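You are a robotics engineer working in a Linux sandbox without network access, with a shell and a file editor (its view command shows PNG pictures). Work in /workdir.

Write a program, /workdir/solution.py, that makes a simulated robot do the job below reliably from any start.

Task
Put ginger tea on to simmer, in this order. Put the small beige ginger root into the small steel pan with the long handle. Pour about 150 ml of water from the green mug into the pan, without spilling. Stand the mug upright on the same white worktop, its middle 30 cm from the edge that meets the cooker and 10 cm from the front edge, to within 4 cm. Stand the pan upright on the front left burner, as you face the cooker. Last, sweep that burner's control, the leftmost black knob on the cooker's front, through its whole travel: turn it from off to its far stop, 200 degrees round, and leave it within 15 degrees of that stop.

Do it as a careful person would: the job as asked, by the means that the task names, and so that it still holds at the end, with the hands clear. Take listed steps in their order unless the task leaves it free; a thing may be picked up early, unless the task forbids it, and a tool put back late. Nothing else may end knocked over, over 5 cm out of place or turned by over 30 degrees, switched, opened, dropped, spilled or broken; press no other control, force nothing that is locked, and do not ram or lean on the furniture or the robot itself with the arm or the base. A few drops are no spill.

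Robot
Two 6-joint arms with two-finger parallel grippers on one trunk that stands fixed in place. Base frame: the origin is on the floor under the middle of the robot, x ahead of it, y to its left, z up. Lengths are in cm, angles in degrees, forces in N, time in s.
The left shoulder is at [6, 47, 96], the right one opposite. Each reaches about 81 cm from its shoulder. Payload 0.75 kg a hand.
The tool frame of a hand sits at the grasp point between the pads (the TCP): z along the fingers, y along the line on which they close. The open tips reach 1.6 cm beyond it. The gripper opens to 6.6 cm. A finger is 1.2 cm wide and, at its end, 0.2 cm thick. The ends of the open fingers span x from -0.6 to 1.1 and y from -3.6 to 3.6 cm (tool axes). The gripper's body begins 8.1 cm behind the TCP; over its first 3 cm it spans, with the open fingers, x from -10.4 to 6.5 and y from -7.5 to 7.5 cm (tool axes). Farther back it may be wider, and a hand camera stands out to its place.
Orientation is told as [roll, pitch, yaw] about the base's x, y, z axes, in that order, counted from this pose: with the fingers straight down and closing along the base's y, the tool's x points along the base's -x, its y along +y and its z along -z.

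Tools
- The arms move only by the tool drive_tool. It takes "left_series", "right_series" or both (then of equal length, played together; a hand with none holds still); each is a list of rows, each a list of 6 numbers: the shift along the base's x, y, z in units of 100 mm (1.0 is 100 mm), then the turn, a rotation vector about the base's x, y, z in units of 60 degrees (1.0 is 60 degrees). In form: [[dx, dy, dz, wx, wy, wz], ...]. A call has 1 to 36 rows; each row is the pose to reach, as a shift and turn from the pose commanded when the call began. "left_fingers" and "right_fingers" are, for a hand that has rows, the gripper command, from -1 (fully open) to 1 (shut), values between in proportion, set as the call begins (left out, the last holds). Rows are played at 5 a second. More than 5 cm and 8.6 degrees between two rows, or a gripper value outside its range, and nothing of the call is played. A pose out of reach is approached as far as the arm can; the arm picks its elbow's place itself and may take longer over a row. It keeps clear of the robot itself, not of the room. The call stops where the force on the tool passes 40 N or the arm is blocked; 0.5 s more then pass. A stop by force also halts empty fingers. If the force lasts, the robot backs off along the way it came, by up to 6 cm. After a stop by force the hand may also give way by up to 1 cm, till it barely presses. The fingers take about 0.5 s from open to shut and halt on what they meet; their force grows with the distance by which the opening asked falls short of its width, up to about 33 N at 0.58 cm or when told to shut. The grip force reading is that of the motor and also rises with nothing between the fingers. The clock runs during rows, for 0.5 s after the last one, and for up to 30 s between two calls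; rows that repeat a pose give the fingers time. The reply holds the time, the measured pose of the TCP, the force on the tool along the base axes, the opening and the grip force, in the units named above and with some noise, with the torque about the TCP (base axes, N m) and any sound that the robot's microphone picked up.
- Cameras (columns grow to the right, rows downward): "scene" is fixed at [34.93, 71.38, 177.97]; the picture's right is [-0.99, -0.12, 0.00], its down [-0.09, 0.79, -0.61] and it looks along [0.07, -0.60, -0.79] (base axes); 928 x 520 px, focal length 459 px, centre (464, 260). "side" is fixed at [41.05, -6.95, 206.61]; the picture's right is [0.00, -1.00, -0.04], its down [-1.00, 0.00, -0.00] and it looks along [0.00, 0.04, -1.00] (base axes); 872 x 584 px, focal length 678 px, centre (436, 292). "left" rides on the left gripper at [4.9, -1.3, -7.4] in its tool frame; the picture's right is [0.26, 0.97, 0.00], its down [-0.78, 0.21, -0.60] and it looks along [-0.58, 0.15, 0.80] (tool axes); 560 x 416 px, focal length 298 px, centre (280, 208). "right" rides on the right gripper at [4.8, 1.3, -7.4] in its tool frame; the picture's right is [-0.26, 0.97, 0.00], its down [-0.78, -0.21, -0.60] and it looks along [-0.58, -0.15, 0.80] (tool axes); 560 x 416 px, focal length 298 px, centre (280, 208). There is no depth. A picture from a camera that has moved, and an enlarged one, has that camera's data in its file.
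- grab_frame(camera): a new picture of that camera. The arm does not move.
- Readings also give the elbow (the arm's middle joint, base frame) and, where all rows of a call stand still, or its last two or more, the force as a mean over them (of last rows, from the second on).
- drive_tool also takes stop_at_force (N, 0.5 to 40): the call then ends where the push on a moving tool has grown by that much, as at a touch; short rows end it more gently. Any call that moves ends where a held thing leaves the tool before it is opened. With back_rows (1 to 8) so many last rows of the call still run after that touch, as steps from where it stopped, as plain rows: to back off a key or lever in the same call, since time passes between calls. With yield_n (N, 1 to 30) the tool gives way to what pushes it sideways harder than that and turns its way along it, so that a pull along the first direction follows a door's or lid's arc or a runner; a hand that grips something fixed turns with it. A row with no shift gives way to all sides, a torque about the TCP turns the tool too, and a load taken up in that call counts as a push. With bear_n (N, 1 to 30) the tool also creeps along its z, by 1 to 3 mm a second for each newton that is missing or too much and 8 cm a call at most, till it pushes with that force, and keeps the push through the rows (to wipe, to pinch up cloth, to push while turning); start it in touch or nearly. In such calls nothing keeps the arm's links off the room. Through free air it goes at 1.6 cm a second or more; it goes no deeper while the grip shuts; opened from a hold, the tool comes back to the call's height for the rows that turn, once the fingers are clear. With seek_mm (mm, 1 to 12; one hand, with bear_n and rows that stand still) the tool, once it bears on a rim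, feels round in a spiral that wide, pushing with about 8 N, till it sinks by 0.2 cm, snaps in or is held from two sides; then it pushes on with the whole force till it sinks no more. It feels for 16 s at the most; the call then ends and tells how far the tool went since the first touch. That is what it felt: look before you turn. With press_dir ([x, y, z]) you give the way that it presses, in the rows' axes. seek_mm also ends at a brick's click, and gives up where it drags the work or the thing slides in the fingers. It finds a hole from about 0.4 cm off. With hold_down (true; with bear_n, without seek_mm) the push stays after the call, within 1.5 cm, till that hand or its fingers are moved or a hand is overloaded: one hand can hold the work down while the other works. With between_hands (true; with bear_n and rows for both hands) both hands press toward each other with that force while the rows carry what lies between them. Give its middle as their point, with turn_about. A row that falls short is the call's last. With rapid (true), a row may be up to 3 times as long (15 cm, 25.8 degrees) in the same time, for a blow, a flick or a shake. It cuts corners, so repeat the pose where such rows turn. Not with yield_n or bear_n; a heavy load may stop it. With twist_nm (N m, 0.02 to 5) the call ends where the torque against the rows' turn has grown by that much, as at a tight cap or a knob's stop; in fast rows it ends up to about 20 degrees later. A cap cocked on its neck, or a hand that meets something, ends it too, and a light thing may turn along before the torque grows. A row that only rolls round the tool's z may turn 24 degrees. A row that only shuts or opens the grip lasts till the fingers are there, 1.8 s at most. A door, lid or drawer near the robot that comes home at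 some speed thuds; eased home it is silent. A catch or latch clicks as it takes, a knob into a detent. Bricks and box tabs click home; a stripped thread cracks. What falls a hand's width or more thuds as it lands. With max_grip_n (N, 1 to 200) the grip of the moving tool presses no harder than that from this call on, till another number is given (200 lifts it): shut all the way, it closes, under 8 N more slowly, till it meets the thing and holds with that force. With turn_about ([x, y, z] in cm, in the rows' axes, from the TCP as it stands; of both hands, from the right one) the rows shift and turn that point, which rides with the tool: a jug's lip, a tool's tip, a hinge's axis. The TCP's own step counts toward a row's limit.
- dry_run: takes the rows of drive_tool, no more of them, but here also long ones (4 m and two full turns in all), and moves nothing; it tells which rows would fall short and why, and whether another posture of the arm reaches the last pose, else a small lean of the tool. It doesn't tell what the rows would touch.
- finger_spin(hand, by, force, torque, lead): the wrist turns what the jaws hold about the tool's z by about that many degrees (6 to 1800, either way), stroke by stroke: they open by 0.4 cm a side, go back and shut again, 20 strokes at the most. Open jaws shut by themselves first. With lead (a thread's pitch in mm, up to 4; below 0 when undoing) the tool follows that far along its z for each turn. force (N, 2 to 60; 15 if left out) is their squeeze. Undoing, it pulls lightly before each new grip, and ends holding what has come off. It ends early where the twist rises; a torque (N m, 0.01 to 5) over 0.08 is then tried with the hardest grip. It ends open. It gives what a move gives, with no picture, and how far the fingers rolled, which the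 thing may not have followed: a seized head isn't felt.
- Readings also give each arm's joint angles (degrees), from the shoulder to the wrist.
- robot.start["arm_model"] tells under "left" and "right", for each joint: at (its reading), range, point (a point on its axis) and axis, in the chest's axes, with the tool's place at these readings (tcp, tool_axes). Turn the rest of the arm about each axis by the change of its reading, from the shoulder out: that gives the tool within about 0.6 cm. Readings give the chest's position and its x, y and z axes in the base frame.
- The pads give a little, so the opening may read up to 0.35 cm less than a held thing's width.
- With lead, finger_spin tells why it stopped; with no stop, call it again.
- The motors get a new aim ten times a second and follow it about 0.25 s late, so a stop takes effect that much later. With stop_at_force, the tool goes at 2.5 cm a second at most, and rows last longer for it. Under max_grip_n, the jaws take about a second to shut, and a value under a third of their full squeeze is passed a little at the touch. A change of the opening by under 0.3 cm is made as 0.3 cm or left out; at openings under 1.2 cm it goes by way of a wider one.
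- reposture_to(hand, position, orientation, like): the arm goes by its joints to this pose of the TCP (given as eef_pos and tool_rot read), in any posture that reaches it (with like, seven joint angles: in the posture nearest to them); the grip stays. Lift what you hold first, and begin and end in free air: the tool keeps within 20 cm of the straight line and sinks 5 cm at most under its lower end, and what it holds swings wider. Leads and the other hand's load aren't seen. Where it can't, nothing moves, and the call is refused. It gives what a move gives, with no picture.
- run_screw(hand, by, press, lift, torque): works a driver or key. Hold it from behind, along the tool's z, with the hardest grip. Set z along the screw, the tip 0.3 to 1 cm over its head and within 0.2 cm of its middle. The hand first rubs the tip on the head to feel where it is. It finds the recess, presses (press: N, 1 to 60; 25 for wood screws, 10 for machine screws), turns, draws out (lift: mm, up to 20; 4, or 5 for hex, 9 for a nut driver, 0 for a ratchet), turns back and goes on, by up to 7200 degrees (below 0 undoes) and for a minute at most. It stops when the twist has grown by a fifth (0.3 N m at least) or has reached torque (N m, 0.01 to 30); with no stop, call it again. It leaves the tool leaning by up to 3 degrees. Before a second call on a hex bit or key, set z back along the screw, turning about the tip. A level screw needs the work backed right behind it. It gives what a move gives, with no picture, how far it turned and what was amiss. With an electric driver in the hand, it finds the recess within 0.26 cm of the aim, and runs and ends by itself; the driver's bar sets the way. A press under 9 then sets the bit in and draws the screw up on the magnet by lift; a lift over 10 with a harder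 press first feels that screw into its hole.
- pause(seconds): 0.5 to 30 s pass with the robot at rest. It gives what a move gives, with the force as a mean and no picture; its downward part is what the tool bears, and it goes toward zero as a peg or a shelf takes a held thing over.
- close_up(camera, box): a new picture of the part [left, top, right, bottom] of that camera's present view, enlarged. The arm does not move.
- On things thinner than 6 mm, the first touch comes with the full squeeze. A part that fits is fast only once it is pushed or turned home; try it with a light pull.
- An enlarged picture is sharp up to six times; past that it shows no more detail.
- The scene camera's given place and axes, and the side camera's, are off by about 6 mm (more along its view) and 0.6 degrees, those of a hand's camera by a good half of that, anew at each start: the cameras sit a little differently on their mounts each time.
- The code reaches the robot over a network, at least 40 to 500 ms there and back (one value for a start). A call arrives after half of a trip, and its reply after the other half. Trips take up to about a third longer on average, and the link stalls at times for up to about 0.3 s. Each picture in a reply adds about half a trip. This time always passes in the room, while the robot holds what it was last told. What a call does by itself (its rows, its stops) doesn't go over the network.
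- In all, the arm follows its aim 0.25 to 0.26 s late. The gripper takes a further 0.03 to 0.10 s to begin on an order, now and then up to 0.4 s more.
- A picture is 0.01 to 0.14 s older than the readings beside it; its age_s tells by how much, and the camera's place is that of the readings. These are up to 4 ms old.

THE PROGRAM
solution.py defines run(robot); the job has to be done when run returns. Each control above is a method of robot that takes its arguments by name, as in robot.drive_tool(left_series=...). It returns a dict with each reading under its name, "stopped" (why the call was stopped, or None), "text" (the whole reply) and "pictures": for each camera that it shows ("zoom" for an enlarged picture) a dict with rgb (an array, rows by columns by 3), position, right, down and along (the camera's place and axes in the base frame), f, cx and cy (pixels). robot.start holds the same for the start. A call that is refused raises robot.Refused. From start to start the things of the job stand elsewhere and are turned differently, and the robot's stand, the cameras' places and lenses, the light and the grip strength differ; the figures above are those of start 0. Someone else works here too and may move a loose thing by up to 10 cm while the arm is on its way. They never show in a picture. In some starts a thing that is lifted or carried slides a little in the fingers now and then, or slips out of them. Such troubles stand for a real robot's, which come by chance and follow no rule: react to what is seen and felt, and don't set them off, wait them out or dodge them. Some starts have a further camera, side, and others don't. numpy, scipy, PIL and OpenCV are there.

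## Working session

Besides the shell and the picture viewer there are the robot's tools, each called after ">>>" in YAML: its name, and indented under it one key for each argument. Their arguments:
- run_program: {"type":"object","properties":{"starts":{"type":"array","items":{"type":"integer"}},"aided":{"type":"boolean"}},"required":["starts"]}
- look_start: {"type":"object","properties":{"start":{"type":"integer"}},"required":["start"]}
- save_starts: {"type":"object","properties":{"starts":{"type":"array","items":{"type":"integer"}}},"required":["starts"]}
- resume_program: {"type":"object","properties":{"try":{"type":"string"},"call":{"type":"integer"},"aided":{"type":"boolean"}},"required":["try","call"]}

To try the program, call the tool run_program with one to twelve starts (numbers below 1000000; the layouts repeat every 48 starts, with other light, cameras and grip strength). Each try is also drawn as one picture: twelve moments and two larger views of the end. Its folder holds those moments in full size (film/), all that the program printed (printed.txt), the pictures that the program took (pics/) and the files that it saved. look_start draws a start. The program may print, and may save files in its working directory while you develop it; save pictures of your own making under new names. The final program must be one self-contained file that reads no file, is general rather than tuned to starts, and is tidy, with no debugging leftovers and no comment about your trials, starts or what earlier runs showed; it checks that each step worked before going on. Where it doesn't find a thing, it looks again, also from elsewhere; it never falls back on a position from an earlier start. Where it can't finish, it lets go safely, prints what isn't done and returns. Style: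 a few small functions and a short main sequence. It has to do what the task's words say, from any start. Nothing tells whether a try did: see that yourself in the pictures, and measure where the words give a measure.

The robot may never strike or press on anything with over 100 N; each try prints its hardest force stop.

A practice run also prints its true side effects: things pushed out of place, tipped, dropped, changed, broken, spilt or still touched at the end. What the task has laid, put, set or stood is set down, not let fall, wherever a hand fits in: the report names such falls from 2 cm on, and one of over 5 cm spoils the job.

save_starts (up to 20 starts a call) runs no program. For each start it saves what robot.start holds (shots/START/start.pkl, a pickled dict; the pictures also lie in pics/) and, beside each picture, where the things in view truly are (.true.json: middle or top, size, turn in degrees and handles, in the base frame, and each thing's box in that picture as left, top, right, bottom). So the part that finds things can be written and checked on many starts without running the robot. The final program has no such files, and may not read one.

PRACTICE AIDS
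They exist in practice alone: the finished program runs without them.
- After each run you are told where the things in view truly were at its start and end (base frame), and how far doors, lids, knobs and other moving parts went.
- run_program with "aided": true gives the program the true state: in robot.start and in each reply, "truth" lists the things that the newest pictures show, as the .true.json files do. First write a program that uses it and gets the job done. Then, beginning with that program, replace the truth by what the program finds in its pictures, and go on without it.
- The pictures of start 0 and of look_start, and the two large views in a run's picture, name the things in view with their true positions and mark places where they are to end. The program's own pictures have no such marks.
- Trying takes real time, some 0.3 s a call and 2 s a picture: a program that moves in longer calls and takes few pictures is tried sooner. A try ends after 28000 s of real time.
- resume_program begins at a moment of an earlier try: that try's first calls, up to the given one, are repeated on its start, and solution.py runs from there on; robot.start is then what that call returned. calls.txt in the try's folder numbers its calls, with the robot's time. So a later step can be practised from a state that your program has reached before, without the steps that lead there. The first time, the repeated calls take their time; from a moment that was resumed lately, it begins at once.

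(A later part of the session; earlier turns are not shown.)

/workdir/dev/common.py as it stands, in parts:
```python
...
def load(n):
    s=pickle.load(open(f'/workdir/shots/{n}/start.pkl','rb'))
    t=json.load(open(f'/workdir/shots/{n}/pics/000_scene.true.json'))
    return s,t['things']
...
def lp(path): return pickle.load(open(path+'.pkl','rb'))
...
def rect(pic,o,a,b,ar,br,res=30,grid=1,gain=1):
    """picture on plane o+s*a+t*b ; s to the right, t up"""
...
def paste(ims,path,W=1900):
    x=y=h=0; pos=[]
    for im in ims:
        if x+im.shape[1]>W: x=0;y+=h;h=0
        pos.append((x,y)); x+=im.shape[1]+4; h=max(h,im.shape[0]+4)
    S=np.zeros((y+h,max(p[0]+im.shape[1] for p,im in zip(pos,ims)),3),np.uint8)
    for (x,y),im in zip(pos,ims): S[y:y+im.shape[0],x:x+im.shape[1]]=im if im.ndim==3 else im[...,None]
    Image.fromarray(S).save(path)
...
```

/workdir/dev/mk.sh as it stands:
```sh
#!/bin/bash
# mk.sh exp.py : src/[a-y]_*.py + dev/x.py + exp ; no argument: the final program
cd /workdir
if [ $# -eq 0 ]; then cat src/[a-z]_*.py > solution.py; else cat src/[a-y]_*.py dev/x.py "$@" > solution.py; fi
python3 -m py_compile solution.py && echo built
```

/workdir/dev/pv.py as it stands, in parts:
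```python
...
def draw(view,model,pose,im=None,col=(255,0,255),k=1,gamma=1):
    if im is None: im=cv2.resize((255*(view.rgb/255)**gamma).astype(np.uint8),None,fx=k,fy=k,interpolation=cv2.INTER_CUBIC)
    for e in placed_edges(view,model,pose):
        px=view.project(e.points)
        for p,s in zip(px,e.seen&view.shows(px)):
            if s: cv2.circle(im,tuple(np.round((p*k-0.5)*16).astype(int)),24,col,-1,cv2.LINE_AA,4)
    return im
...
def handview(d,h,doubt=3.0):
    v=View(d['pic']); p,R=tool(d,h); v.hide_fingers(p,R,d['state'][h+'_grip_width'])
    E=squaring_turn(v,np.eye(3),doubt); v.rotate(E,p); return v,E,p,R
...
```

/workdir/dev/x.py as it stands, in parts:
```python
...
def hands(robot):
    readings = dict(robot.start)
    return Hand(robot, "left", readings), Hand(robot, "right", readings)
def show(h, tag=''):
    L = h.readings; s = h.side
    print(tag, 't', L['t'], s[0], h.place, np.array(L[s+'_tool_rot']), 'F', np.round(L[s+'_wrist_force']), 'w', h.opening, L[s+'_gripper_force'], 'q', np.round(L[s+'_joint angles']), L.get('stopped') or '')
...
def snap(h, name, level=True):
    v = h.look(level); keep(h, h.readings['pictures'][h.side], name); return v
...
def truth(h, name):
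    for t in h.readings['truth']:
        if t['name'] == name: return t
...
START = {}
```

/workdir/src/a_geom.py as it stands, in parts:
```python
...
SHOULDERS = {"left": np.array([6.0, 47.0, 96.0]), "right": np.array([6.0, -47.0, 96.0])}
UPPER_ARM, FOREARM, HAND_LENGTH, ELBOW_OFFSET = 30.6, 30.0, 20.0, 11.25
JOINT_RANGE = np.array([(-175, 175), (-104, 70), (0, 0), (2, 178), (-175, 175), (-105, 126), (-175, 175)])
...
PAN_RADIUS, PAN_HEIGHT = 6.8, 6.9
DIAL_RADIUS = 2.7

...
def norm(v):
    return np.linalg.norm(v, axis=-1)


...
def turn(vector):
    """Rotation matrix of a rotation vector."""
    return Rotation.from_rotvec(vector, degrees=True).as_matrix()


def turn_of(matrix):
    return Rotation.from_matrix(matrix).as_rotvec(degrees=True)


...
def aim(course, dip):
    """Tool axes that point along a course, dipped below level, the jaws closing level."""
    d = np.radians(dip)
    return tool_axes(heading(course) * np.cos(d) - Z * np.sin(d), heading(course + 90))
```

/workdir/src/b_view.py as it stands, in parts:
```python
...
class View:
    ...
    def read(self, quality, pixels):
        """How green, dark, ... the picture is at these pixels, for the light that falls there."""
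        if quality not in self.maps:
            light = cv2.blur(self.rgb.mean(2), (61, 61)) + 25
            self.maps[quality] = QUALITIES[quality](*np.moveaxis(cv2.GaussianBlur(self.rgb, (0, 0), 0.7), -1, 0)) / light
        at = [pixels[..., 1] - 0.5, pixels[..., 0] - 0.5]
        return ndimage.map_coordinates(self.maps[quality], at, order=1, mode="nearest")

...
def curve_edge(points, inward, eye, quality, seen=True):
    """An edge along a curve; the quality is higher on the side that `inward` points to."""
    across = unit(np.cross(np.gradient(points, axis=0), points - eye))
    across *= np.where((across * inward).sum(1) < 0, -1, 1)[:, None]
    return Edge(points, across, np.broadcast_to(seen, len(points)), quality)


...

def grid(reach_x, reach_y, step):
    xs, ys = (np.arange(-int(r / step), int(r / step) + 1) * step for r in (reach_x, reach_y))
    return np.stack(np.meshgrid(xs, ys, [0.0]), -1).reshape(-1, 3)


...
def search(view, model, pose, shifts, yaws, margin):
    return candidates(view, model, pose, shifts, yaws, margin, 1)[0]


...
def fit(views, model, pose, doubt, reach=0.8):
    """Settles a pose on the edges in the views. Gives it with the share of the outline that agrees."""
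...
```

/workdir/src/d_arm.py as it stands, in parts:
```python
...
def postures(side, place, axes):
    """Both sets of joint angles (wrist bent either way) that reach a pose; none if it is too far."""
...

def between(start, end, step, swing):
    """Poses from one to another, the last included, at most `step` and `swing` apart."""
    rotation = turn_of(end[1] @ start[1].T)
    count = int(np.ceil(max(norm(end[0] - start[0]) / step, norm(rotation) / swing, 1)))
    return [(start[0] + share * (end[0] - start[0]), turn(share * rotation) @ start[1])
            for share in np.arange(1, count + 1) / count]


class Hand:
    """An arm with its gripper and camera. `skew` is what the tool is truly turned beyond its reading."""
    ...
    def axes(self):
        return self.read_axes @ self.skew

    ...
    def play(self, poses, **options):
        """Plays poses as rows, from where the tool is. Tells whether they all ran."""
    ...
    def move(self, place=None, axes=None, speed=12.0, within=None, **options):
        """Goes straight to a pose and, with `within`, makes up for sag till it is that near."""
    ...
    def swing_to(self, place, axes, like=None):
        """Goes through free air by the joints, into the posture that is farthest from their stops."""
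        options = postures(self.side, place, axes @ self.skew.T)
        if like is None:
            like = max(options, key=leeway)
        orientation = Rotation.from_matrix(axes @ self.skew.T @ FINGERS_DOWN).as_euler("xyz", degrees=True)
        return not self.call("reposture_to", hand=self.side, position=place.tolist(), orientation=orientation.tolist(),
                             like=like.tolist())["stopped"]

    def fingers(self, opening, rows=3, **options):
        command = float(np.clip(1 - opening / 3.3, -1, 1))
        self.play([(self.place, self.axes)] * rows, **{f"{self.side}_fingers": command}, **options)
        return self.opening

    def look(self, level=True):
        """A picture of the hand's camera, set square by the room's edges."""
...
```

>>> run_program:
  starts: [4]
  aided: true

```text
start 4: the program ran to its end; ended at 79 s after 65 calls; force stops 0; side effects: none; picture: runs/010_start4/film.png
truly, at the start (base frame, cm): ginger root middle [35.0, 9.2, 92.4], turned 86.0 degrees; milk pan middle [51.9, 11.9, 96.3], turned -125.0 degrees; mug middle [38.4, 22.9, 96.1], turned 150.0 degrees; left worktop top [44.0, 33.0, 91.4], turned -90.0 degrees; front left ring top [46.5, -16.5, 94.6], turned -90.0 degrees; front left knob middle [26.8, -12.9, 85.3], turned to 0.0 degrees (shut 0.0, open 200.0); burner cap middle [46.5, -57.5, 92.7], turned -90.0 degrees; back right knob middle [26.8, -50.0, 85.3], turned to 0.0 degrees (shut 0.0, open 200.0); front right knob middle [26.8, -61.1, 85.3], turned to 0.0 degrees (shut 0.0, open 200.0); right hob grate middle [58.2, -54.6, 92.7], turned -90.0 degrees; back left knob middle [26.8, -24.0, 85.3], turned to 0.0 degrees (shut 0.0, open 200.0); burner cap middle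 [46.5, -16.5, 92.7], turned -90.0 degrees; pink gerbera middle [71.2, 8.6, 115.6], turned -90.0 degrees; left hob grate middle [58.2, -19.4, 92.7], turned -90.0 degrees; apple middle [65.5, 25.2, 97.5], turned -104.0 degrees; pink gerbera middle [71.4, 13.8, 115.3], turned -90.0 degrees
truly, at the end (base frame, cm): ginger root middle [35.0, 9.2, 92.4], turned 86.0 degrees; milk pan middle [51.9, 11.9, 96.3], turned -125.0 degrees; mug middle [38.4, 22.9, 96.1], turned 150.0 degrees; left worktop top [44.0, 33.0, 91.4], turned -90.0 degrees; front left ring top [46.5, -16.5, 94.6], turned -90.0 degrees; front left knob middle [26.8, -12.9, 85.3], turned to 37.4 degrees (shut 0.0, open 200.0); back left knob middle [26.8, -24.0, 85.3], turned to 0.0 degrees (shut 0.0, open 200.0); burner cap middle [46.5, -16.5, 92.7], turned -90.0 degrees; back right knob middle [26.8, -50.0, 85.3], turned to 0.0 degrees (shut 0.0, open 200.0); left hob grate middle [58.2, -19.4, 92.7], turned -90.0 degrees; oven door middle [30.0, -37.0, 55.0], turned to -0.0 degrees (shut 0.0, open 88.0); pink gerbera middle [71.2, 8.6, 115.6], turned -90.0 degrees; apple middle [65.5, 25.2, 97.5], turned -104.0 degrees; pink gerbera middle [71.4, 13.8, 115.3], turned -90.0 degrees
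truly, parts that move: front left knob turns from 0 (shut) to 200 (open) degrees: 0 at the start, 0 to 37.4 on the way, 37.4 at the end; back right knob turns from 0 (shut) to 200 (open) degrees: 0 at the start, 0 to 0 on the way, 0 at the end; front right knob turns from 0 (shut) to 200 (open) degrees: 0 at the start, 0 to 0 on the way, 0 at the end; back left knob turns from 0 (shut) to 200 (open) degrees: 0 at the start, 0 to 0 on the way, 0 at the end; oven door turns from 0 (shut) to 88 (open) degrees: -0 at the start, -0 to -0 on the way, -0 at the end
b', 'centre': [26.8, -50.0, 85.3], 'handles': [[25.4, -50.0, 85.3]], 'moves': 'turns', 'axis': [-1.0, 0.0, 0.0], 'pivot': [28.2, -50.0, 85.3], 'now': 0.0, 'shut_open': [0.0, 200.0]}, {'name': 'left hob grate', 'centre': [58.2, -19.4, 92.7], 'size': [34.7, 51.5, 3.8], 'yaw': -90.0, 'tilt': 0, 'foot_top_z': [90.8, 94.6]}, {'name': 'oven door', 'centre': [30.0, -37.0, 55.0], 'handles': [[22.2, -37.0, 76.3]], 'moves': 'turns', 'axis': [0.0, -1.0, 0.0], 'pivot': [30.2, -37.0, 27.5], 'now': -0.0, 'shut_open': [0.0, 88.0]}, {'name': 'pink gerbera', 'centre': [71.2, 8.6, 115.6], 'size': [10.8, 18.2, 46.0], 'yaw': -90.0, 'tilt': 0, 'foot_top_z': [92.6, 138.6]}, {'name': 'apple', 'centre': [65.5, 25.2, 97.5], 'size': [7.6, 7.6, 6.6], 'yaw': -104.0, 'tilt': 35, 'foot_top_z': [92.0, 103.0]}, {'name': 'pink gerbera', 'centre': [71.4, 13.8, 115.3], 'size': [19.3, 9.7, 45.5], 'yaw': -90.0, 'tilt': 0, 'foot_top_z': [92.5, 138.1]}], 'pictures': {}}
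pre0 dial [ 25.49 -12.07  85.59] 0.75 skew [3.57 2.22 2.28] now 0.0
at t 15.3 r [ 22.53 -12.49  87.34] [ 39.  -38.8 -24. ] F [-2.  0. -5.] w 4.99 0.0 q [ 85.   9.   0. 138. -93.  42. 175.] 
grip t 19.7 r [ 22.55 -12.34  87.38] [ 39.1 -38.7 -23.7] F [-2.  4. -6.] w 0.0 3.0 q [ 84.   9.   0. 138. -94.  41. 175.] 
turned t 23.6 r [ 22.68 -10.6   87.08] [-47.8 -31.3  33.7] F [ -0. -16.   4.] w 0.0 3.4 q [ 87.  34.   0.  95. -47.  86.  86.] 
now 0.0
k1 dial [ 25.95 -12.05  85.98] 0.88 skew [2.36 2.05 0.84] now 0.0
pre1 dial [ 25.49 -12.06  85.62] 0.78 skew [3.53 1.96 2.2 ] now 0.0
at t 40.0 r [ 22.59 -12.34  87.43] [ 39.3 -39.  -23.7] F [-2.  7. -6.] w 5.12 0.1 q [ 84.  10.   0. 138. -94.  42. 175.] 
grip t 44.4 r [ 22.53 -12.33  87.3 ] [ 38.9 -38.7 -23.3] F [-1.  6. -5.] w 0.0 0.0 q [ 84.   9.   0. 138. -94.  41. 175.] 
turned t 48.2 r [ 22.72 -10.75  87.02] [-47.7 -31.   33.8] F [ -0. -17.   3.] w 0.0 0.1 q [ 86.  34.   0.  96. -47.  86.  86.] 
now 0.2
k2 dial [ 25.94 -12.06  85.95] 0.88 skew [2.25 2.22 0.89] now 0.2
pre2 dial [ 25.65 -12.04  85.84] 0.82 skew [ 2.58 -0.44  1.26] now 0.2
at t 64.9 r [ 23.54 -12.57  87.01] [ 38.4 -36.7 -22.9] F [-2.  6. -9.] w 4.99 0.1 q [ 81.   9.   0. 138. -96.  38. 176.] 
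grip t 68.6 r [ 23.51 -12.26  87.18] [ 38.4 -37.3 -21.6] F [ 4. 16. -6.] w 2.11 12.9 q [ 81.   9.   0. 138. -97.  37. 175.] 
turned t 72.5 r [ 24.11 -10.55  87.68] [-45.3 -32.2  31.3] F [ 5. -8.  4.] w 1.12 14.9 q [ 84.  33.   0.  95. -47.  85.  86.] 
now 37.4
k3 dial [ 26.07 -12.1   86.36] 0.83 skew [ 2.18 -0.57  0.84] now 37.4
```

```bash
cd /workdir/dev; head -5 ../runs/010_start4/printed.txt | cut -c1-230; python3 - <<'E'
from pv import *
ims=[lp('../runs/010_start4/'+n)['pic']['rgb'] for n in ('far','k0','at0','g2','t2','k3')]
ims=[(255*(i[::-1,::-1]/255.)**0.6).astype(np.uint8) for i in ims]
paste(ims,'a.png',1700)
E
```

```text
 t 2.5 r [ 21.28 -13.01 101.26] [ -0.5 -42.6  -0.2] F [1. 1. 8.] w 6.6 0.0 q [ 87.   0.   0. 110. -45.  74. 102.] 
far dial [ 27.4  -12.4   87.21] 0.8 skew [ 1.16  2.05 -0.06] now 0.0
 t 5.0 r [ 21.37 -12.37  88.24] [  1.6 -45.3  -0.3] F [1. 1. 5.] w 6.6 0.0 q [ 88.  14.   0. 121. -57.  58. 126.] 
k0 dial [ 26.18 -12.07  86.23] 0.85 skew [2.24 1.84 0.8 ] now 0.0
{'stopped': None, 'text': 'every row is in reach', 'every row is in reach': '', 'truth': [{'name': 'ginger root', 'centre': [35.0, 9.2, 92.4], 'size': [6.6, 2.8, 2.2], 'yaw': 86.0, 'tilt': 10, 'foot_top_z': [90.9, 93.9]}, {'name':
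```

View /workdir/dev/a.png

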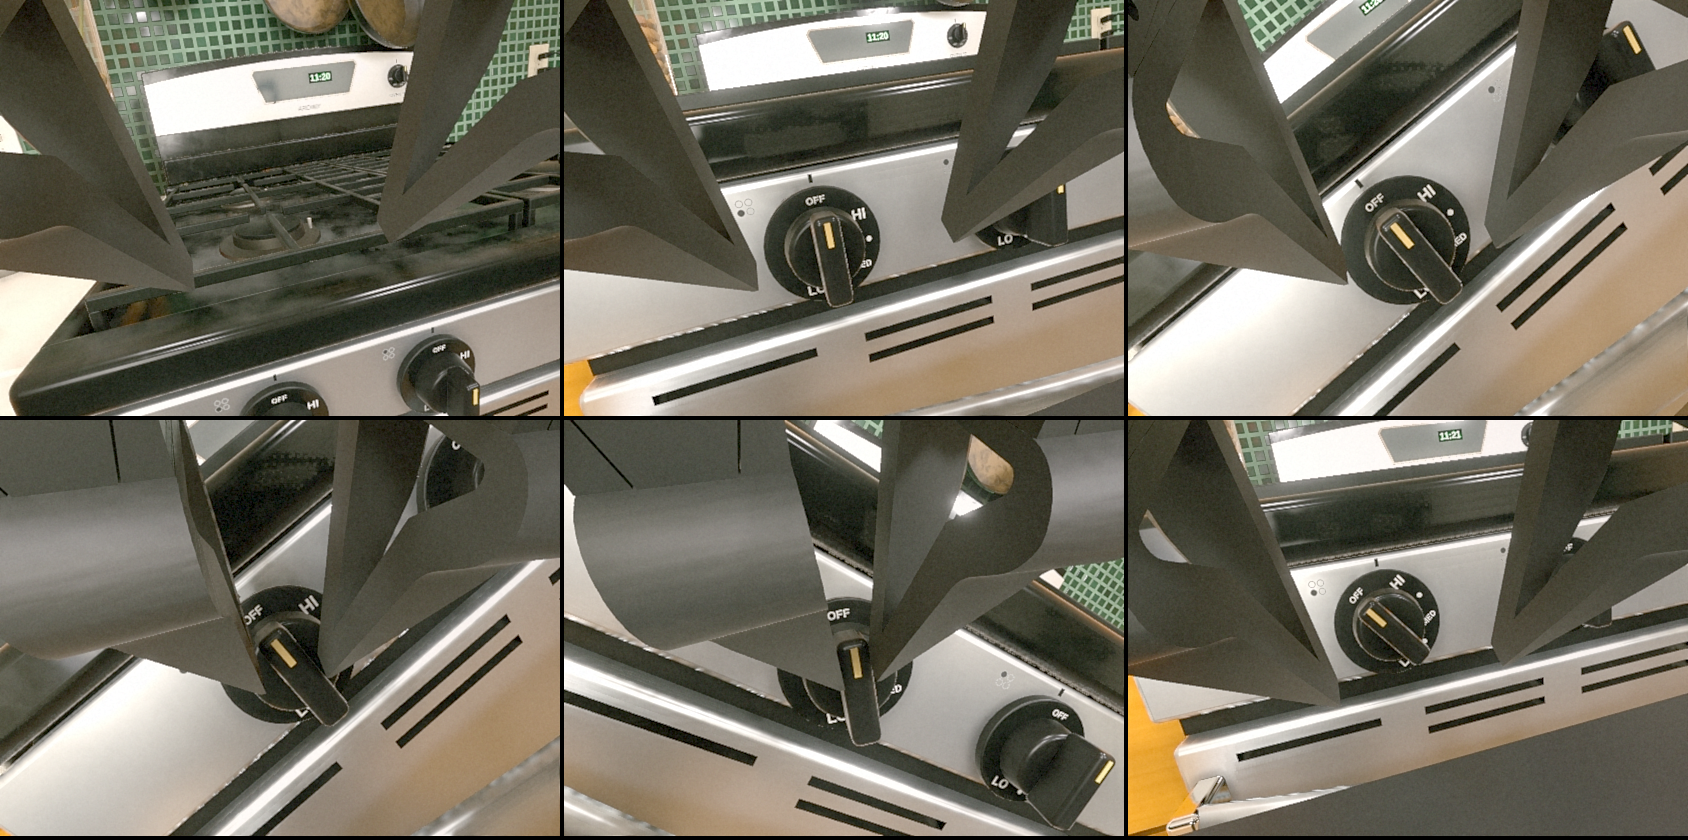

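```bash
cd /workdir/dev; python3 - <<'E'
from pv import *
import pv
ims=[]
for nm,run in (('t2','010_start4'),('R1','004_start0'),('R2','004_start0')):
    d=lp(f'../runs/{run}/{nm}'); v,E,p,R=handview(d,'right')
    k=np.array([28.2,-12.9,85.3]) if '4' in run[-1] else np.array([38.2,-22.9,85.3])
    out=[]
    for kk in (k,k-[0,11.1,0]):
        pose=search(v,dial_model,np.r_[kk-[1.5,0,0],0,0,-90],grid(3,3,.2)[:,[2,0,1]],[0],.25)
        pose,sc=fit([v],dial_model,pose,[2,2,2,0,0,0],.6); out.append(pose[:3]); print(nm,pose[:3],round(sc,2))
    print('spacing',norm(out[0]-out[1]),'r',2.7*11.1/norm(out[0]-out[1]))
for nm in('k0','k3'):
    d=lp(f'../runs/010_start4/{nm}'); v,E,p,R=handview(d,'right')
    pose=search(v,dial_model,np.r_[26.2,-12,86,0,0,-90],grid(3,3,.2)[:,[2,0,1]],[0],.25)
    pose,sc=fit([v],dial_model,pose,[2,2,2,0,0,0],.6)
    c=v.eye+(pose[:3]-[.2,0,0]-v.eye)*3.1/2.7+[.2,0,0]; print(c,v.eye)
    pic=dict(rgb=d['pic']['rgb'],position=v.eye,right=v.axes[0],down=v.axes[1],along=v.axes[2],f=v.f,cx=v.centre[0],cy=v.centre[1])
    for dx in(.2,2.8): ims.append(rect(pic,c-[dx,0,0],[0,-1,0],[0,0,1],(-4,4),(-4,4),res=50,grid=1,gain=2))
paste(ims,'a.png',1700)
E
```

```text
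t2 [ 26.61 -11.65  85.04] 0.25
t2 [ 26.6  -24.15  85.22] 0.42
spacing 12.509495153859707 r 2.395780135919633
R1 [ 36.19 -22.85  89.53] 0.31
R1 [ 36.13 -32.49  89.82] 0.34
spacing 9.637971005834121 r 3.1095756546536983
R2 [ 36.62 -22.66  87.29] 0.48
R2 [ 36.87 -31.    82.94] 0.16
spacing 9.418363089947924 r 3.1820816116111015
[ 28.14 -12.24  85.64] [ 12.76 -10.9   90.22]
[ 28.29 -12.28  86.  ] [ 10.87 -10.85  88.79]
```

View /workdir/dev/a.png

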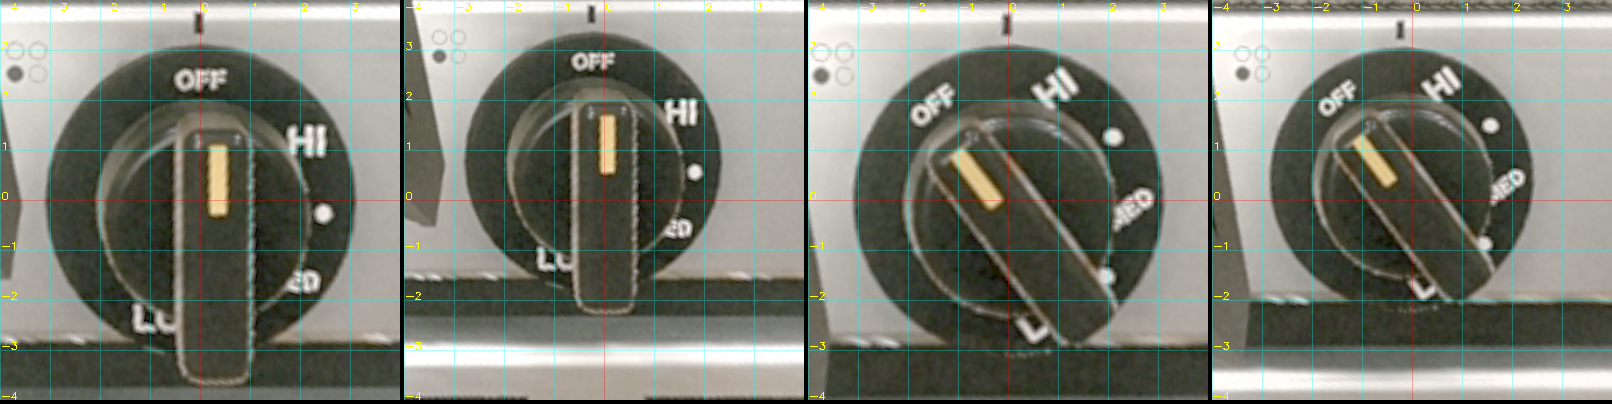

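```bash
cd /workdir; sed -i 's/^DIAL_RADIUS = 2.7/DIAL_RADIUS = 3.1/' src/a_geom.py
cd dev; python3 - <<'E'
from pv import *
for C in [(31,-19),(31,-9),(31,1),(31,6),(36,-14),(36,6),(41,-9)]:
    k=np.array([C[0]-2.8,C[1]-13.9,85.3]); print(C)
    for a in(-40,-20,0,20,40,55):
        T=turn(-X*a); p=k+T@[-1.9,0,.3]; A=T@aim(0,47)
        q=postures('right',p,A); W=p-20*A[:,2]-SHOULDERS['right']
        print('  ',a,W.round(),[np.delete(x,2).round().tolist() for x in q])
E
```

```text
(31, -19)
   -40 [7. 5. 1.] []
   -20 [7. 9. 3.] [[53.0, -14.0, 169.0, -123.0, 29.0, 179.0], [53.0, -14.0, 169.0, 57.0, -29.0, -1.0]]
   0 [ 7. 14.  4.] [[65.0, -9.0, 160.0, -81.0, 39.0, 136.0], [65.0, -9.0, 160.0, 99.0, -39.0, -44.0]]
   20 [ 7. 19.  3.] [[71.0, 1.0, 152.0, -66.0, 53.0, 116.0], [71.0, 1.0, 152.0, 114.0, -53.0, -64.0]]
   40 [ 7. 24.  1.] [[74.0, 12.0, 143.0, -59.0, 66.0, 104.0], [74.0, 12.0, 143.0, 121.0, -66.0, -76.0]]
   55 [ 7. 26. -2.] [[76.0, 21.0, 138.0, -56.0, 76.0, 96.0], [76.0, 21.0, 138.0, 124.0, -76.0, -84.0]]
(31, -9)
   -40 [ 7. 15.  1.] [[65.0, 3.0, 161.0, -141.0, 43.0, -141.0], [65.0, 3.0, 161.0, 39.0, -43.0, 39.0]]
   -20 [ 7. 19.  3.] [[71.0, 1.0, 152.0, -99.0, 35.0, 169.0], [71.0, 1.0, 152.0, 81.0, -35.0, -11.0]]
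   0 [ 7. 24.  4.] [[75.0, 5.0, 142.0, -69.0, 45.0, 131.0], [75.0, 5.0, 142.0, 111.0, -45.0, -49.0]]
   20 [ 7. 29.  3.] [[77.0, 13.0, 132.0, -57.0, 59.0, 110.0], [77.0, 13.0, 132.0, 123.0, -59.0, -70.0]]
   40 [ 7. 34.  1.] [[79.0, 23.0, 122.0, -52.0, 74.0, 96.0], [79.0, 23.0, 122.0, 128.0, -74.0, -84.0]]
   55 [ 7. 36. -2.] [[80.0, 30.0, 116.0, -51.0, 85.0, 87.0], [80.0, 30.0, 116.0, 129.0, -85.0, -93.0]]
(31, 1)
   -40 [ 7. 25.  1.] [[75.0, 13.0, 142.0, -122.0, 39.0, -155.0], [75.0, 13.0, 142.0, 58.0, -39.0, 25.0]]
   -20 [ 7. 29.  3.] [[77.0, 13.0, 132.0, -84.0, 38.0, 156.0], [77.0, 13.0, 132.0, 96.0, -38.0, -24.0]]
   0 [ 7. 34.  4.] [[79.0, 18.0, 121.0, -60.0, 51.0, 123.0], [79.0, 18.0, 121.0, 120.0, -51.0, -57.0]]
   20 [ 7. 39.  3.] [[80.0, 26.0, 109.0, -51.0, 67.0, 103.0], [80.0, 26.0, 109.0, 129.0, -67.0, -77.0]]
   40 [ 7. 44.  1.] [[81.0, 35.0, 98.0, -49.0, 83.0, 87.0], [81.0, 35.0, 98.0, 131.0, -83.0, -93.0]]
   55 [ 7. 46. -2.] [[82.0, 42.0, 90.0, -50.0, 95.0, 77.0], [82.0, 42.0, 90.0, 130.0, -95.0, -103.0]]
(31, 6)
   -40 [ 7. 30.  1.] [[77.0, 18.0, 131.0, -113.0, 38.0, -163.0], [77.0, 18.0, 131.0, 67.0, -38.0, 17.0]]
   -20 [ 7. 34.  3.] [[79.0, 19.0, 121.0, -76.0, 40.0, 149.0], [79.0, 19.0, 121.0, 104.0, -40.0, -31.0]]
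   0 [ 7. 39.  4.] [[80.0, 24.0, 109.0, -56.0, 54.0, 118.0], [80.0, 24.0, 109.0, 124.0, -54.0, -62.0]]
   20 [ 7. 44.  3.] [[81.0, 33.0, 96.0, -49.0, 72.0, 98.0], [81.0, 33.0, 96.0, 131.0, -72.0, -82.0]]
   40 [ 7. 49.  1.] [[82.0, 43.0, 83.0, -48.0, 89.0, 82.0], [82.0, 43.0, 83.0, 132.0, -89.0, -98.0]]
   55 [ 7. 51. -2.] [[83.0, 50.0, 74.0, -50.0, 101.0, 71.0], [83.0, 50.0, 74.0, 130.0, -101.0, -109.0]]
(36, -14)
   -40 [12. 10.  1.] [[39.0, 3.0, 162.0, -174.0, 41.0, -131.0], [39.0, 3.0, 162.0, 6.0, -41.0, 49.0]]
   -20 [12. 14.  3.] [[50.0, -2.0, 156.0, -125.0, 26.0, 178.0], [50.0, -2.0, 156.0, 55.0, -26.0, -2.0]]
   0 [12. 19.  4.] [[59.0, 2.0, 147.0, -82.0, 36.0, 131.0], [59.0, 2.0, 147.0, 98.0, -36.0, -49.0]]
   20 [12. 24.  3.] [[64.0, 9.0, 138.0, -67.0, 52.0, 109.0], [64.0, 9.0, 138.0, 113.0, -52.0, -71.0]]
   40 [12. 29.  1.] [[68.0, 19.0, 130.0, -61.0, 67.0, 96.0], [68.0, 19.0, 130.0, 119.0, -67.0, -84.0]]
   55 [12. 31. -2.] [[70.0, 27.0, 124.0, -60.0, 78.0, 88.0], [70.0, 27.0, 124.0, 120.0, -78.0, -92.0]]
(36, 6)
   -40 [12. 30.  1.] [[68.0, 20.0, 128.0, -122.0, 33.0, -162.0], [68.0, 20.0, 128.0, 58.0, -33.0, 18.0]]
   -20 [12. 34.  3.] [[71.0, 21.0, 118.0, -79.0, 35.0, 145.0], [71.0, 21.0, 118.0, 101.0, -35.0, -35.0]]
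   0 [12. 39.  4.] [[73.0, 26.0, 106.0, -58.0, 51.0, 113.0], [73.0, 26.0, 106.0, 122.0, -51.0, -67.0]]
   20 [12. 44.  3.] [[75.0, 34.0, 93.0, -51.0, 69.0, 94.0], [75.0, 34.0, 93.0, 129.0, -69.0, -86.0]]
   40 [12. 49.  1.] [[77.0, 44.0, 80.0, -51.0, 86.0, 78.0], [77.0, 44.0, 80.0, 129.0, -86.0, -102.0]]
   55 [12. 51. -2.] [[77.0, 52.0, 71.0, -54.0, 98.0, 67.0], [77.0, 52.0, 71.0, 126.0, -98.0, -113.0]]
(41, -9)
   -40 [17. 15.  1.] [[41.0, 10.0, 148.0, -170.0, 34.0, -133.0], [41.0, 10.0, 148.0, 10.0, -34.0, 47.0]]
   -20 [17. 19.  3.] [[49.0, 7.0, 142.0, -119.0, 23.0, 169.0], [49.0, 7.0, 142.0, 61.0, -23.0, -11.0]]
   0 [17. 24.  4.] [[55.0, 11.0, 133.0, -78.0, 35.0, 122.0], [55.0, 11.0, 133.0, 102.0, -35.0, -58.0]]
   20 [17. 29.  3.] [[60.0, 18.0, 123.0, -65.0, 52.0, 101.0], [60.0, 18.0, 123.0, 115.0, -52.0, -79.0]]
   40 [17. 34.  1.] [[64.0, 27.0, 115.0, -62.0, 69.0, 87.0], [64.0, 27.0, 115.0, 118.0, -69.0, -93.0]]
   55 [17. 36. -2.] [[65.0, 34.0, 109.0, -62.0, 80.0, 79.0], [65.0, 34.0, 109.0, 118.0, -80.0, -101.0]]
```

```bash
cd /workdir; cat >> src/c_models.py <<'E'


def mark_model(eye):
    """The yellow mark on a knob's bar."""
    line = np.linspace(0.6, 1.6, 12)[:, None] * X + 2.9 * Z
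    return [curve_edge(line + 0.14 * s * Y, -s * Y, eye, "tan") for s in (1, -1)]
E
cat > src/k_knob.py <<'E'


# ---------------------------------------------------------------- the knob

def knob_grip(pivot, swing, back=0.0):
    """The tool's pose on the knob's base, swung about the knob's axis. It dips, to clear the robot's stand."""
    around = turn(-X * swing)
    return pivot + around @ [-1.75 - back, 0, 0.3], around @ aim(0, 47)


def read_knob(hand, pivot, reach):
    """Where the knob near this place stands and how far it is turned; None where it doesn't show."""
    view = hand.look()
    pose = search(view, dial_model, np.r_[pivot, 0, 0, -90], grid(reach, reach, 0.25)[:, [2, 0, 1]], [0], 0.25)
    pose, score = fit([view], dial_model, pose, [2, 2, 2, 0, 0, 0], 0.7)
    mark = search(view, mark_model, pose, grid(0.15, 0.15, 0.05)[:, [2, 0, 1]], range(-60, 300, 4), 0.08)
    mark, plain = fit([view], mark_model, mark, [0, 0.5, 0.5, 15, 0, 0], 0.12)
    print('knob', pose[:3], round(score, 2), 'angle', round(mark[3], 1), round(plain, 2), 'true', truth(hand, 'front left knob')['now'], turn_of(hand.skew))
    return (pose[:3], mark[3]) if min(score, plain) > 0.4 else None


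def stroke_range(side, pivot):
    """The swings about the knob's axis in which the wrist stays well away from the shoulder."""
    def roomy(swing):
        place, axes = knob_grip(pivot, swing, 4)
        return norm(place - HAND_LENGTH * axes[:, 2] - SHOULDERS[side]) > 15
    first = next((swing for swing in range(-25, 10, 5) if roomy(swing)), 10)
    return first, max(35, first + 40)


def turn_knob(hand, pivot):
    first, last = stroke_range(hand.side, pivot)
    place, axes = knob_grip(pivot, 0, 4)
    like = max(postures(hand.side, *knob_grip(pivot, first)), key=leeway)
    hand.swing_to(place + 18 * Z, axes, like)
    show(hand, 'above')
    hand.move(*knob_grip(pivot, max(first, 0), 4), within=0.5)
    show(hand, 'before')
    pivot, angle = read_knob(hand, pivot, 3)
    for i in range(7):
        swing = min(last - first, KNOB_TRAVEL + 12 - angle)
        start = max(first, min(-swing / 2, last - swing))
        hand.move(*knob_grip(pivot, start, 3), within=0.4, **{f"{hand.side}_fingers": -0.8})
        pivot, angle = read_knob(hand, pivot, 1.5)
        hand.move(*knob_grip(pivot, start), speed=4, within=0.3)
        show(hand, 'at')
        hand.fingers(0, rows=8, max_grip_n=14)
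        show(hand, 'grip'); snap(hand, f'g{i}', False)
        place, axes = hand.place, hand.axes
        steps = list(np.linspace(0, swing, int(swing / 4) + 2)[1:]) + [swing]
        hand.play([(pivot + turn(-X * a) @ (place - pivot), turn(-X * a) @ axes) for a in steps])
        show(hand, f'turned {swing}')
        hand.fingers(6.0, rows=4)
        hand.move(hand.place - 3.5 * X, speed=8)
        was = angle
        pivot, angle = read_knob(hand, pivot, 1.5)
        if was + swing > KNOB_TRAVEL + 8 and angle > KNOB_TRAVEL - 4:
            break
    hand.move(hand.place + 15 * Z)
E
sed -i 's/^DIAL_RADIUS = 3.1/DIAL_RADIUS, KNOB_TRAVEL = 3.1, 200/' src/a_geom.py
cat > dev/e8.py <<'E'
def run(robot):
    START.update(robot.start); L, R = hands(robot)
    k = np.array(truth(R, 'front left knob')['pivot'])
    turn_knob(R, k)
E
dev/mk.sh dev/e8.py
```

```text
built
```

>>> run_program:
  starts: [6]
  aided: true

```text
start 6: the program crashed; ended at 6 s after 3 calls; force stops 0; side effects: none; picture: runs/011_start6/film.png
truly, at the start (base frame, cm): ginger root middle [34.6, -10.2, 92.4], turned 92.0 degrees; milk pan middle [51.9, -8.2, 96.3], turned -125.0 degrees; mug middle [38.4, 2.9, 96.1], turned 150.0 degrees; left worktop top [44.0, 13.0, 91.4], turned -90.0 degrees; front left ring top [46.5, -36.5, 94.6], turned -90.0 degrees; front left knob middle [26.8, -32.9, 85.3], turned to 0.0 degrees (shut 0.0, open 200.0); burner cap middle [46.5, -36.5, 92.7], turned -90.0 degrees; pink gerbera middle [71.2, -11.4, 115.6], turned -90.0 degrees; back left knob middle [26.8, -44.0, 85.3], turned to 0.0 degrees (shut 0.0, open 200.0)
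truly, at the end (base frame, cm): ginger root middle [34.6, -10.2, 92.4], turned 92.0 degrees; milk pan middle [51.9, -8.2, 96.3], turned -125.0 degrees; mug middle [38.4, 2.9, 96.1], turned 150.0 degrees; left worktop top [44.0, 13.0, 91.4], turned -90.0 degrees; front left ring top [46.5, -36.5, 94.6], turned -90.0 degrees; front left knob middle [26.8, -32.9, 85.3], turned to 0.0 degrees (shut 0.0, open 200.0); back left knob middle [26.8, -44.0, 85.3], turned to 0.0 degrees (shut 0.0, open 200.0); burner cap middle [46.5, -36.5, 92.7], turned -90.0 degrees; back right knob middle [26.8, -70.0, 85.3], turned to 0.0 degrees (shut 0.0, open 200.0); left hob grate middle [58.1, -39.4, 92.7], turned -90.0 degrees; oven door middle [30.0, -57.0, 55.0], turned to -0.0 degrees (shut 0.0, open 88.0); wide hand towel middle [30.3, 7.4, 69.5], its own corners [[29.3, 17.5, 60.1], [29.4, -1.4, 59.5], [30.4, -1.9, 58.4], [30.9, 16.8, 58.3]], 8% lying open
truly, parts that move: front left knob turns from 0 (shut) to 200 (open) degrees: 0 at the start, 0 to 0 on the way, 0 at the end; back left knob turns from 0 (shut) to 200 (open) degrees: 0 at the start, 0 to 0 on the way, 0 at the end; back right knob turns from 0 (shut) to 200 (open) degrees: 0 at the start, 0 to 0 on the way, 0 at the end; oven door turns from 0 (shut) to 88 (open) degrees: -0 at the start, -0 to -0 on the way, -0 at the end
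above t 2.6 r [ 22.41 -32.92 103.36] [ -1.2 -42.2   0.5] F [ 2. 10.  6.] w 6.6 0.1 q [ 78. -40.   0. 139. -43.  76.  87.] 
before t 5.2 r [ 22.45 -32.88  85.91] [ -5.4 -43.6   3.6] F [0. 2. 7.] w 6.6 0.2 q [ 80. -10.   0. 161. -67.  48. 134.] 
knob [ 28.26 -35.77  84.6 ] 0.28 angle 245.3 0.45 true 0.0 [-0.52  2.13 -1.89]
Traceback (most recent call last):
  File "solution.py", line 598, in run
    turn_knob(R, k)
    ~~~~~~~~~^^^^^^
  File "solution.py", line 541, in turn_knob
    pivot, angle = read_knob(hand, pivot, 3)
    ^^^^^^^^^^^^
TypeError: cannot unpack non-iterable NoneType object
```

```bash
cd /workdir/dev; ls ../runs/011_start6/pics ../runs/011_start6/film; python3 - <<'E'
from pv import *
a=np.array(Image.open(glob.glob('../runs/011_start6/pics/003_right.png')[0]).convert('RGB'))
f=sorted(glob.glob('../runs/011_start6/film/*'))[-1]
b=np.array(Image.open(f).convert('RGB')); b=cv2.resize(b,None,fx=416/b.shape[0],fy=416/b.shape[0],interpolation=cv2.INTER_AREA)
paste([(255*(a[::-1,::-1]/255.)**0.6).astype(np.uint8),b],'a.png',1700)
E
```

```text
../runs/011_start6/film:
00_0s.png
01_0s.png
02_0s.png
03_5s.png
04_5s.png
05_5s.png
06_5s.png
07_5s.png
08_5s.png
09_6s.png
10_6s.png
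11_6s.png

../runs/011_start6/pics:
000_left.json
000_left.png
000_right.json
000_right.png
000_scene.json
000_scene.png
000_side.json
000_side.png
004_right.json
004_right.pngTraceback (most recent call last):
  File "<stdin>", line 2, in <module>
IndexError: list index out of range
```

View /workdir/dev/a.png

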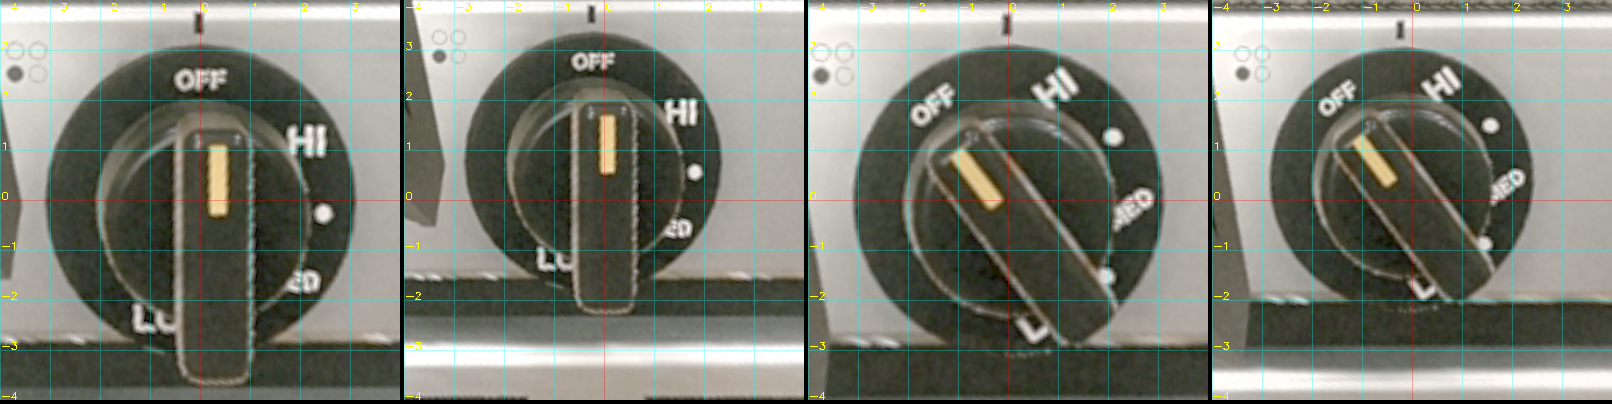

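```bash
cd /workdir/dev; cat > v.py <<'E'
#!/usr/bin/env python3
"""v.py RUN item... : item = call number (pics/NNN_*.png), name (saved png), fN (film frame N), film ; writes dev/a.png"""
import sys,glob,os,numpy as np,cv2
from PIL import Image
sys.path.insert(0,'/workdir/dev')
from common import paste
run=sorted(glob.glob(f'/workdir/runs/{sys.argv[1]}*'))[-1]
H=int(os.environ.get('H',400)); G=float(os.environ.get('G',0.7))
ims=[]
for it in sys.argv[2:]:
    if it.isdigit(): f=glob.glob(f'{run}/pics/{int(it):03d}_*.png')[0]
    elif it[0]=='f' and it[1:].isdigit(): f=glob.glob(f'{run}/film/{int(it[1:]):02d}_*.png')[0]
    else: f=f'{run}/{it}.png'
    a=np.array(Image.open(f).convert('RGB'))
    if a.shape[:2]==(416,560): a=a[::-1,::-1]
    a=cv2.resize(np.ascontiguousarray(a),None,fx=H/a.shape[0],fy=H/a.shape[0],interpolation=cv2.INTER_AREA)
    a=(255*(a/255.)**G).astype(np.uint8); cv2.putText(a,it,(4,16),0,0.55,(255,255,0),2); ims.append(a)
paste(ims,'/workdir/dev/a.png',int(os.environ.get('W',1700)))
E
chmod +x v.py; ./v.py 011 4 f11
```

```text
(no output)
```

View /workdir/dev/a.png

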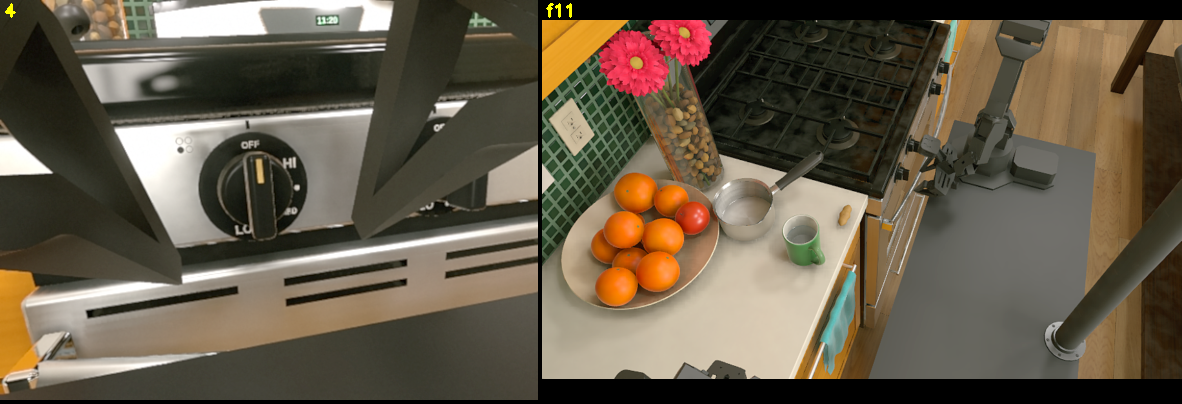

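```bash
cd /workdir; python3 - <<'E'
import re
def sub(p,a,b,n=1):
    s=open(p).read(); assert a in s,(p,a); open(p,'w').write(s.replace(a,b))
sub('src/b_view.py','''def grid(reach_x, reach_y, step):
    xs, ys = (np.arange(-int(r / step), int(r / step) + 1) * step for r in (reach_x, reach_y))
    return np.stack(np.meshgrid(xs, ys, [0.0]), -1).reshape(-1, 3)
''','''def grid(reach, step):
    """Shifts of up to `reach` along x, y and z."""
    lines = [np.arange(-int(r / s), int(r / s) + 1) * s for r, s in zip(reach, np.broadcast_to(step, 3))]
    return np.stack(np.meshgrid(*lines), -1).reshape(-1, 3)
''')
sub('src/k_knob.py','grid(reach, reach, 0.25)[:, [2, 0, 1]], [0], 0.25','grid((reach, reach, reach), (0.7, 0.3, 0.3)), [0], 0.3')
sub('src/k_knob.py','grid(0.15, 0.15, 0.05)[:, [2, 0, 1]]','grid((0, 0.16, 0.16), 0.05)')
sub('src/k_knob.py','key=leeway)','key=wrist_ease)')
sub('src/d_arm.py','like = max(options, key=leeway)','like = max(options, key=wrist_ease)')
sub('src/d_arm.py','''def between(''','''def wrist_ease(joints):
    return np.minimum(joints - JOINT_RANGE[:, 0], JOINT_RANGE[:, 1] - joints)[4:].min()


def between(''')
E
cat > dev/sub.py <<'E'
def sub(p,a,b):
    p='/workdir/'+p; s=open(p).read(); assert s.count(a)>=1,(p,a[:60]); open(p,'w').write(s.replace(a,b))
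E
dev/mk.sh dev/e8.py
```

```text
built
```

>>> run_program:
  starts: [6]
  aided: true

```text
start 6: the program crashed; ended at 8 s after 3 calls; force stops 0; side effects: none; picture: runs/012_start6/film.png
truly, at the start (base frame, cm): ginger root middle [34.6, -10.2, 92.4], turned 92.0 degrees; milk pan middle [51.9, -8.2, 96.3], turned -125.0 degrees; mug middle [38.4, 2.9, 96.1], turned 150.0 degrees; left worktop top [44.0, 13.0, 91.4], turned -90.0 degrees; front left ring top [46.5, -36.5, 94.6], turned -90.0 degrees; front left knob middle [26.8, -32.9, 85.3], turned to 0.0 degrees (shut 0.0, open 200.0); burner cap middle [46.5, -36.5, 92.7], turned -90.0 degrees; pink gerbera middle [71.2, -11.4, 115.6], turned -90.0 degrees; back left knob middle [26.8, -44.0, 85.3], turned to 0.0 degrees (shut 0.0, open 200.0)
truly, at the end (base frame, cm): ginger root middle [34.6, -10.2, 92.4], turned 92.0 degrees; milk pan middle [51.9, -8.2, 96.3], turned -125.0 degrees; mug middle [38.4, 2.9, 96.1], turned 150.0 degrees; left worktop top [44.0, 13.0, 91.4], turned -90.0 degrees; front left ring top [46.5, -36.5, 94.6], turned -90.0 degrees; front left knob middle [26.8, -32.9, 85.3], turned to 0.0 degrees (shut 0.0, open 200.0); back left knob middle [26.8, -44.0, 85.3], turned to 0.0 degrees (shut 0.0, open 200.0); burner cap middle [46.5, -36.5, 92.7], turned -90.0 degrees; back right knob middle [26.8, -70.0, 85.3], turned to 0.0 degrees (shut 0.0, open 200.0); left hob grate middle [58.1, -39.4, 92.7], turned -90.0 degrees; oven door middle [30.0, -57.0, 55.0], turned to -0.0 degrees (shut 0.0, open 88.0)
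truly, parts that move: front left knob turns from 0 (shut) to 200 (open) degrees: 0 at the start, 0 to 0 on the way, 0 at the end; back left knob turns from 0 (shut) to 200 (open) degrees: 0 at the start, 0 to 0 on the way, 0 at the end; back right knob turns from 0 (shut) to 200 (open) degrees: 0 at the start, 0 to 0 on the way, 0 at the end; oven door turns from 0 (shut) to 88 (open) degrees: -0 at the start, -0 to -0 on the way, -0 at the end
above t 4.7 r [ 22.53 -32.77 103.46] [ -0.1 -42.7  -0.1] F [ 5. 10.  3.] w 6.6 0.1 q [ 78. -41.   0. 139. 137. -76. -93.] 
before t 7.3 r [ 22.31 -33.09  85.79] [ -6.3 -43.1   4.1] F [1. 2. 7.] w 6.6 0.2 q [ 80. -10.   0. 161. 114. -48. -47.] 
knob [ 25.61 -31.34  84.9 ] 0.41 angle -22.4 0.28 true 0.0 [ 2.37  0.27 -1.93]
Traceback (most recent call last):
  File "solution.py", line 603, in run
    turn_knob(R, k)
    ~~~~~~~~~^^^^^^
  File "solution.py", line 546, in turn_knob
    pivot, angle = read_knob(hand, pivot, 3)
    ^^^^^^^^^^^^
TypeError: cannot unpack non-iterable NoneType object
```

```bash
cd /workdir; cat >> dev/x.py <<'E'
_call = Hand.call
COUNT = [0]
def _logged(self, control, **arguments):
    reply = _call(self, control, **arguments); COUNT[0] += 1
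    for cam, pic in reply.get('pictures', {}).items():
        state = {k: v for k, v in self.readings.items() if k not in ('pictures', 'arm_model', 'text')}
        pickle.dump({'pic': pic, 'state': state, 'skew': self.skew, 'cam': cam}, open(f'p{COUNT[0]:03d}.pkl', 'wb'))
    return reply
Hand.call = _logged
E
cd dev; cat ../runs/012_start6/pics/004_right.json; cat ../runs/012_start6/calls.txt; python3 - <<'E'
from pv import *
j=json.load(open('../runs/012_start6/pics/004_right.json'))
print(j.keys())
E
```

```text
{"position": [13.71, -31.58, 87.66], "right": [0.1884, 0.9774, 0.0955], "down": [0.1574, -0.126, 0.9795], "along": [0.9694, -0.1696, -0.1775], "f": 297.8, "cx": 280.0, "cy": 208.0, "age_s": 0.038}1 4.7 s reposture_to
2 7.3 s drive_tool
3 7.5 s grab_frame
dict_keys(['position', 'right', 'down', 'along', 'f', 'cx', 'cy', 'age_s'])
```

```bash
cd /workdir/dev; python3 - <<'E'
from pv import *
j=json.load(open('../runs/012_start6/pics/004_right.json')); j['rgb']=np.array(Image.open('../runs/012_start6/pics/004_right.png').convert('RGB'))
d={'pic':j,'state':{'right_eef_pos':[ 22.31,-33.09,85.79],'right_tool_rot':[ -6.3,-43.1,4.1],'right_grip_width':6.6}}
v,E,p,R=handview(d,'right')
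pose=search(v,dial_model,np.r_[28.2,-32.9,85.3,0,0,-90],grid((3,3,3),(.7,.3,.3)),[0],.3)
print(pose)
im=draw(v,dial_model,pose,k=2,gamma=.7)
pose,sc=fit([v],dial_model,pose,[2,2,2,0,0,0],.7);print(pose,sc)
im=draw(v,dial_model,pose,im,col=(0,255,0),k=2)
im[cv2.resize(v.hidden,None,fx=2,fy=2)>0]//=2
v.read('dark',np.zeros((1,2)))
m=v.maps['dark']; 
paste([im[::-1,::-1],np.clip(-m*150,0,255).astype(np.uint8)[::-1,::-1]],'a.png')
E
```

```text
[ 26.1 -31.4  84.7   0.    0.  -90. ]
[ 25.61 -31.34  84.9    0.     0.   -90.  ] 0.40698454149488805
```

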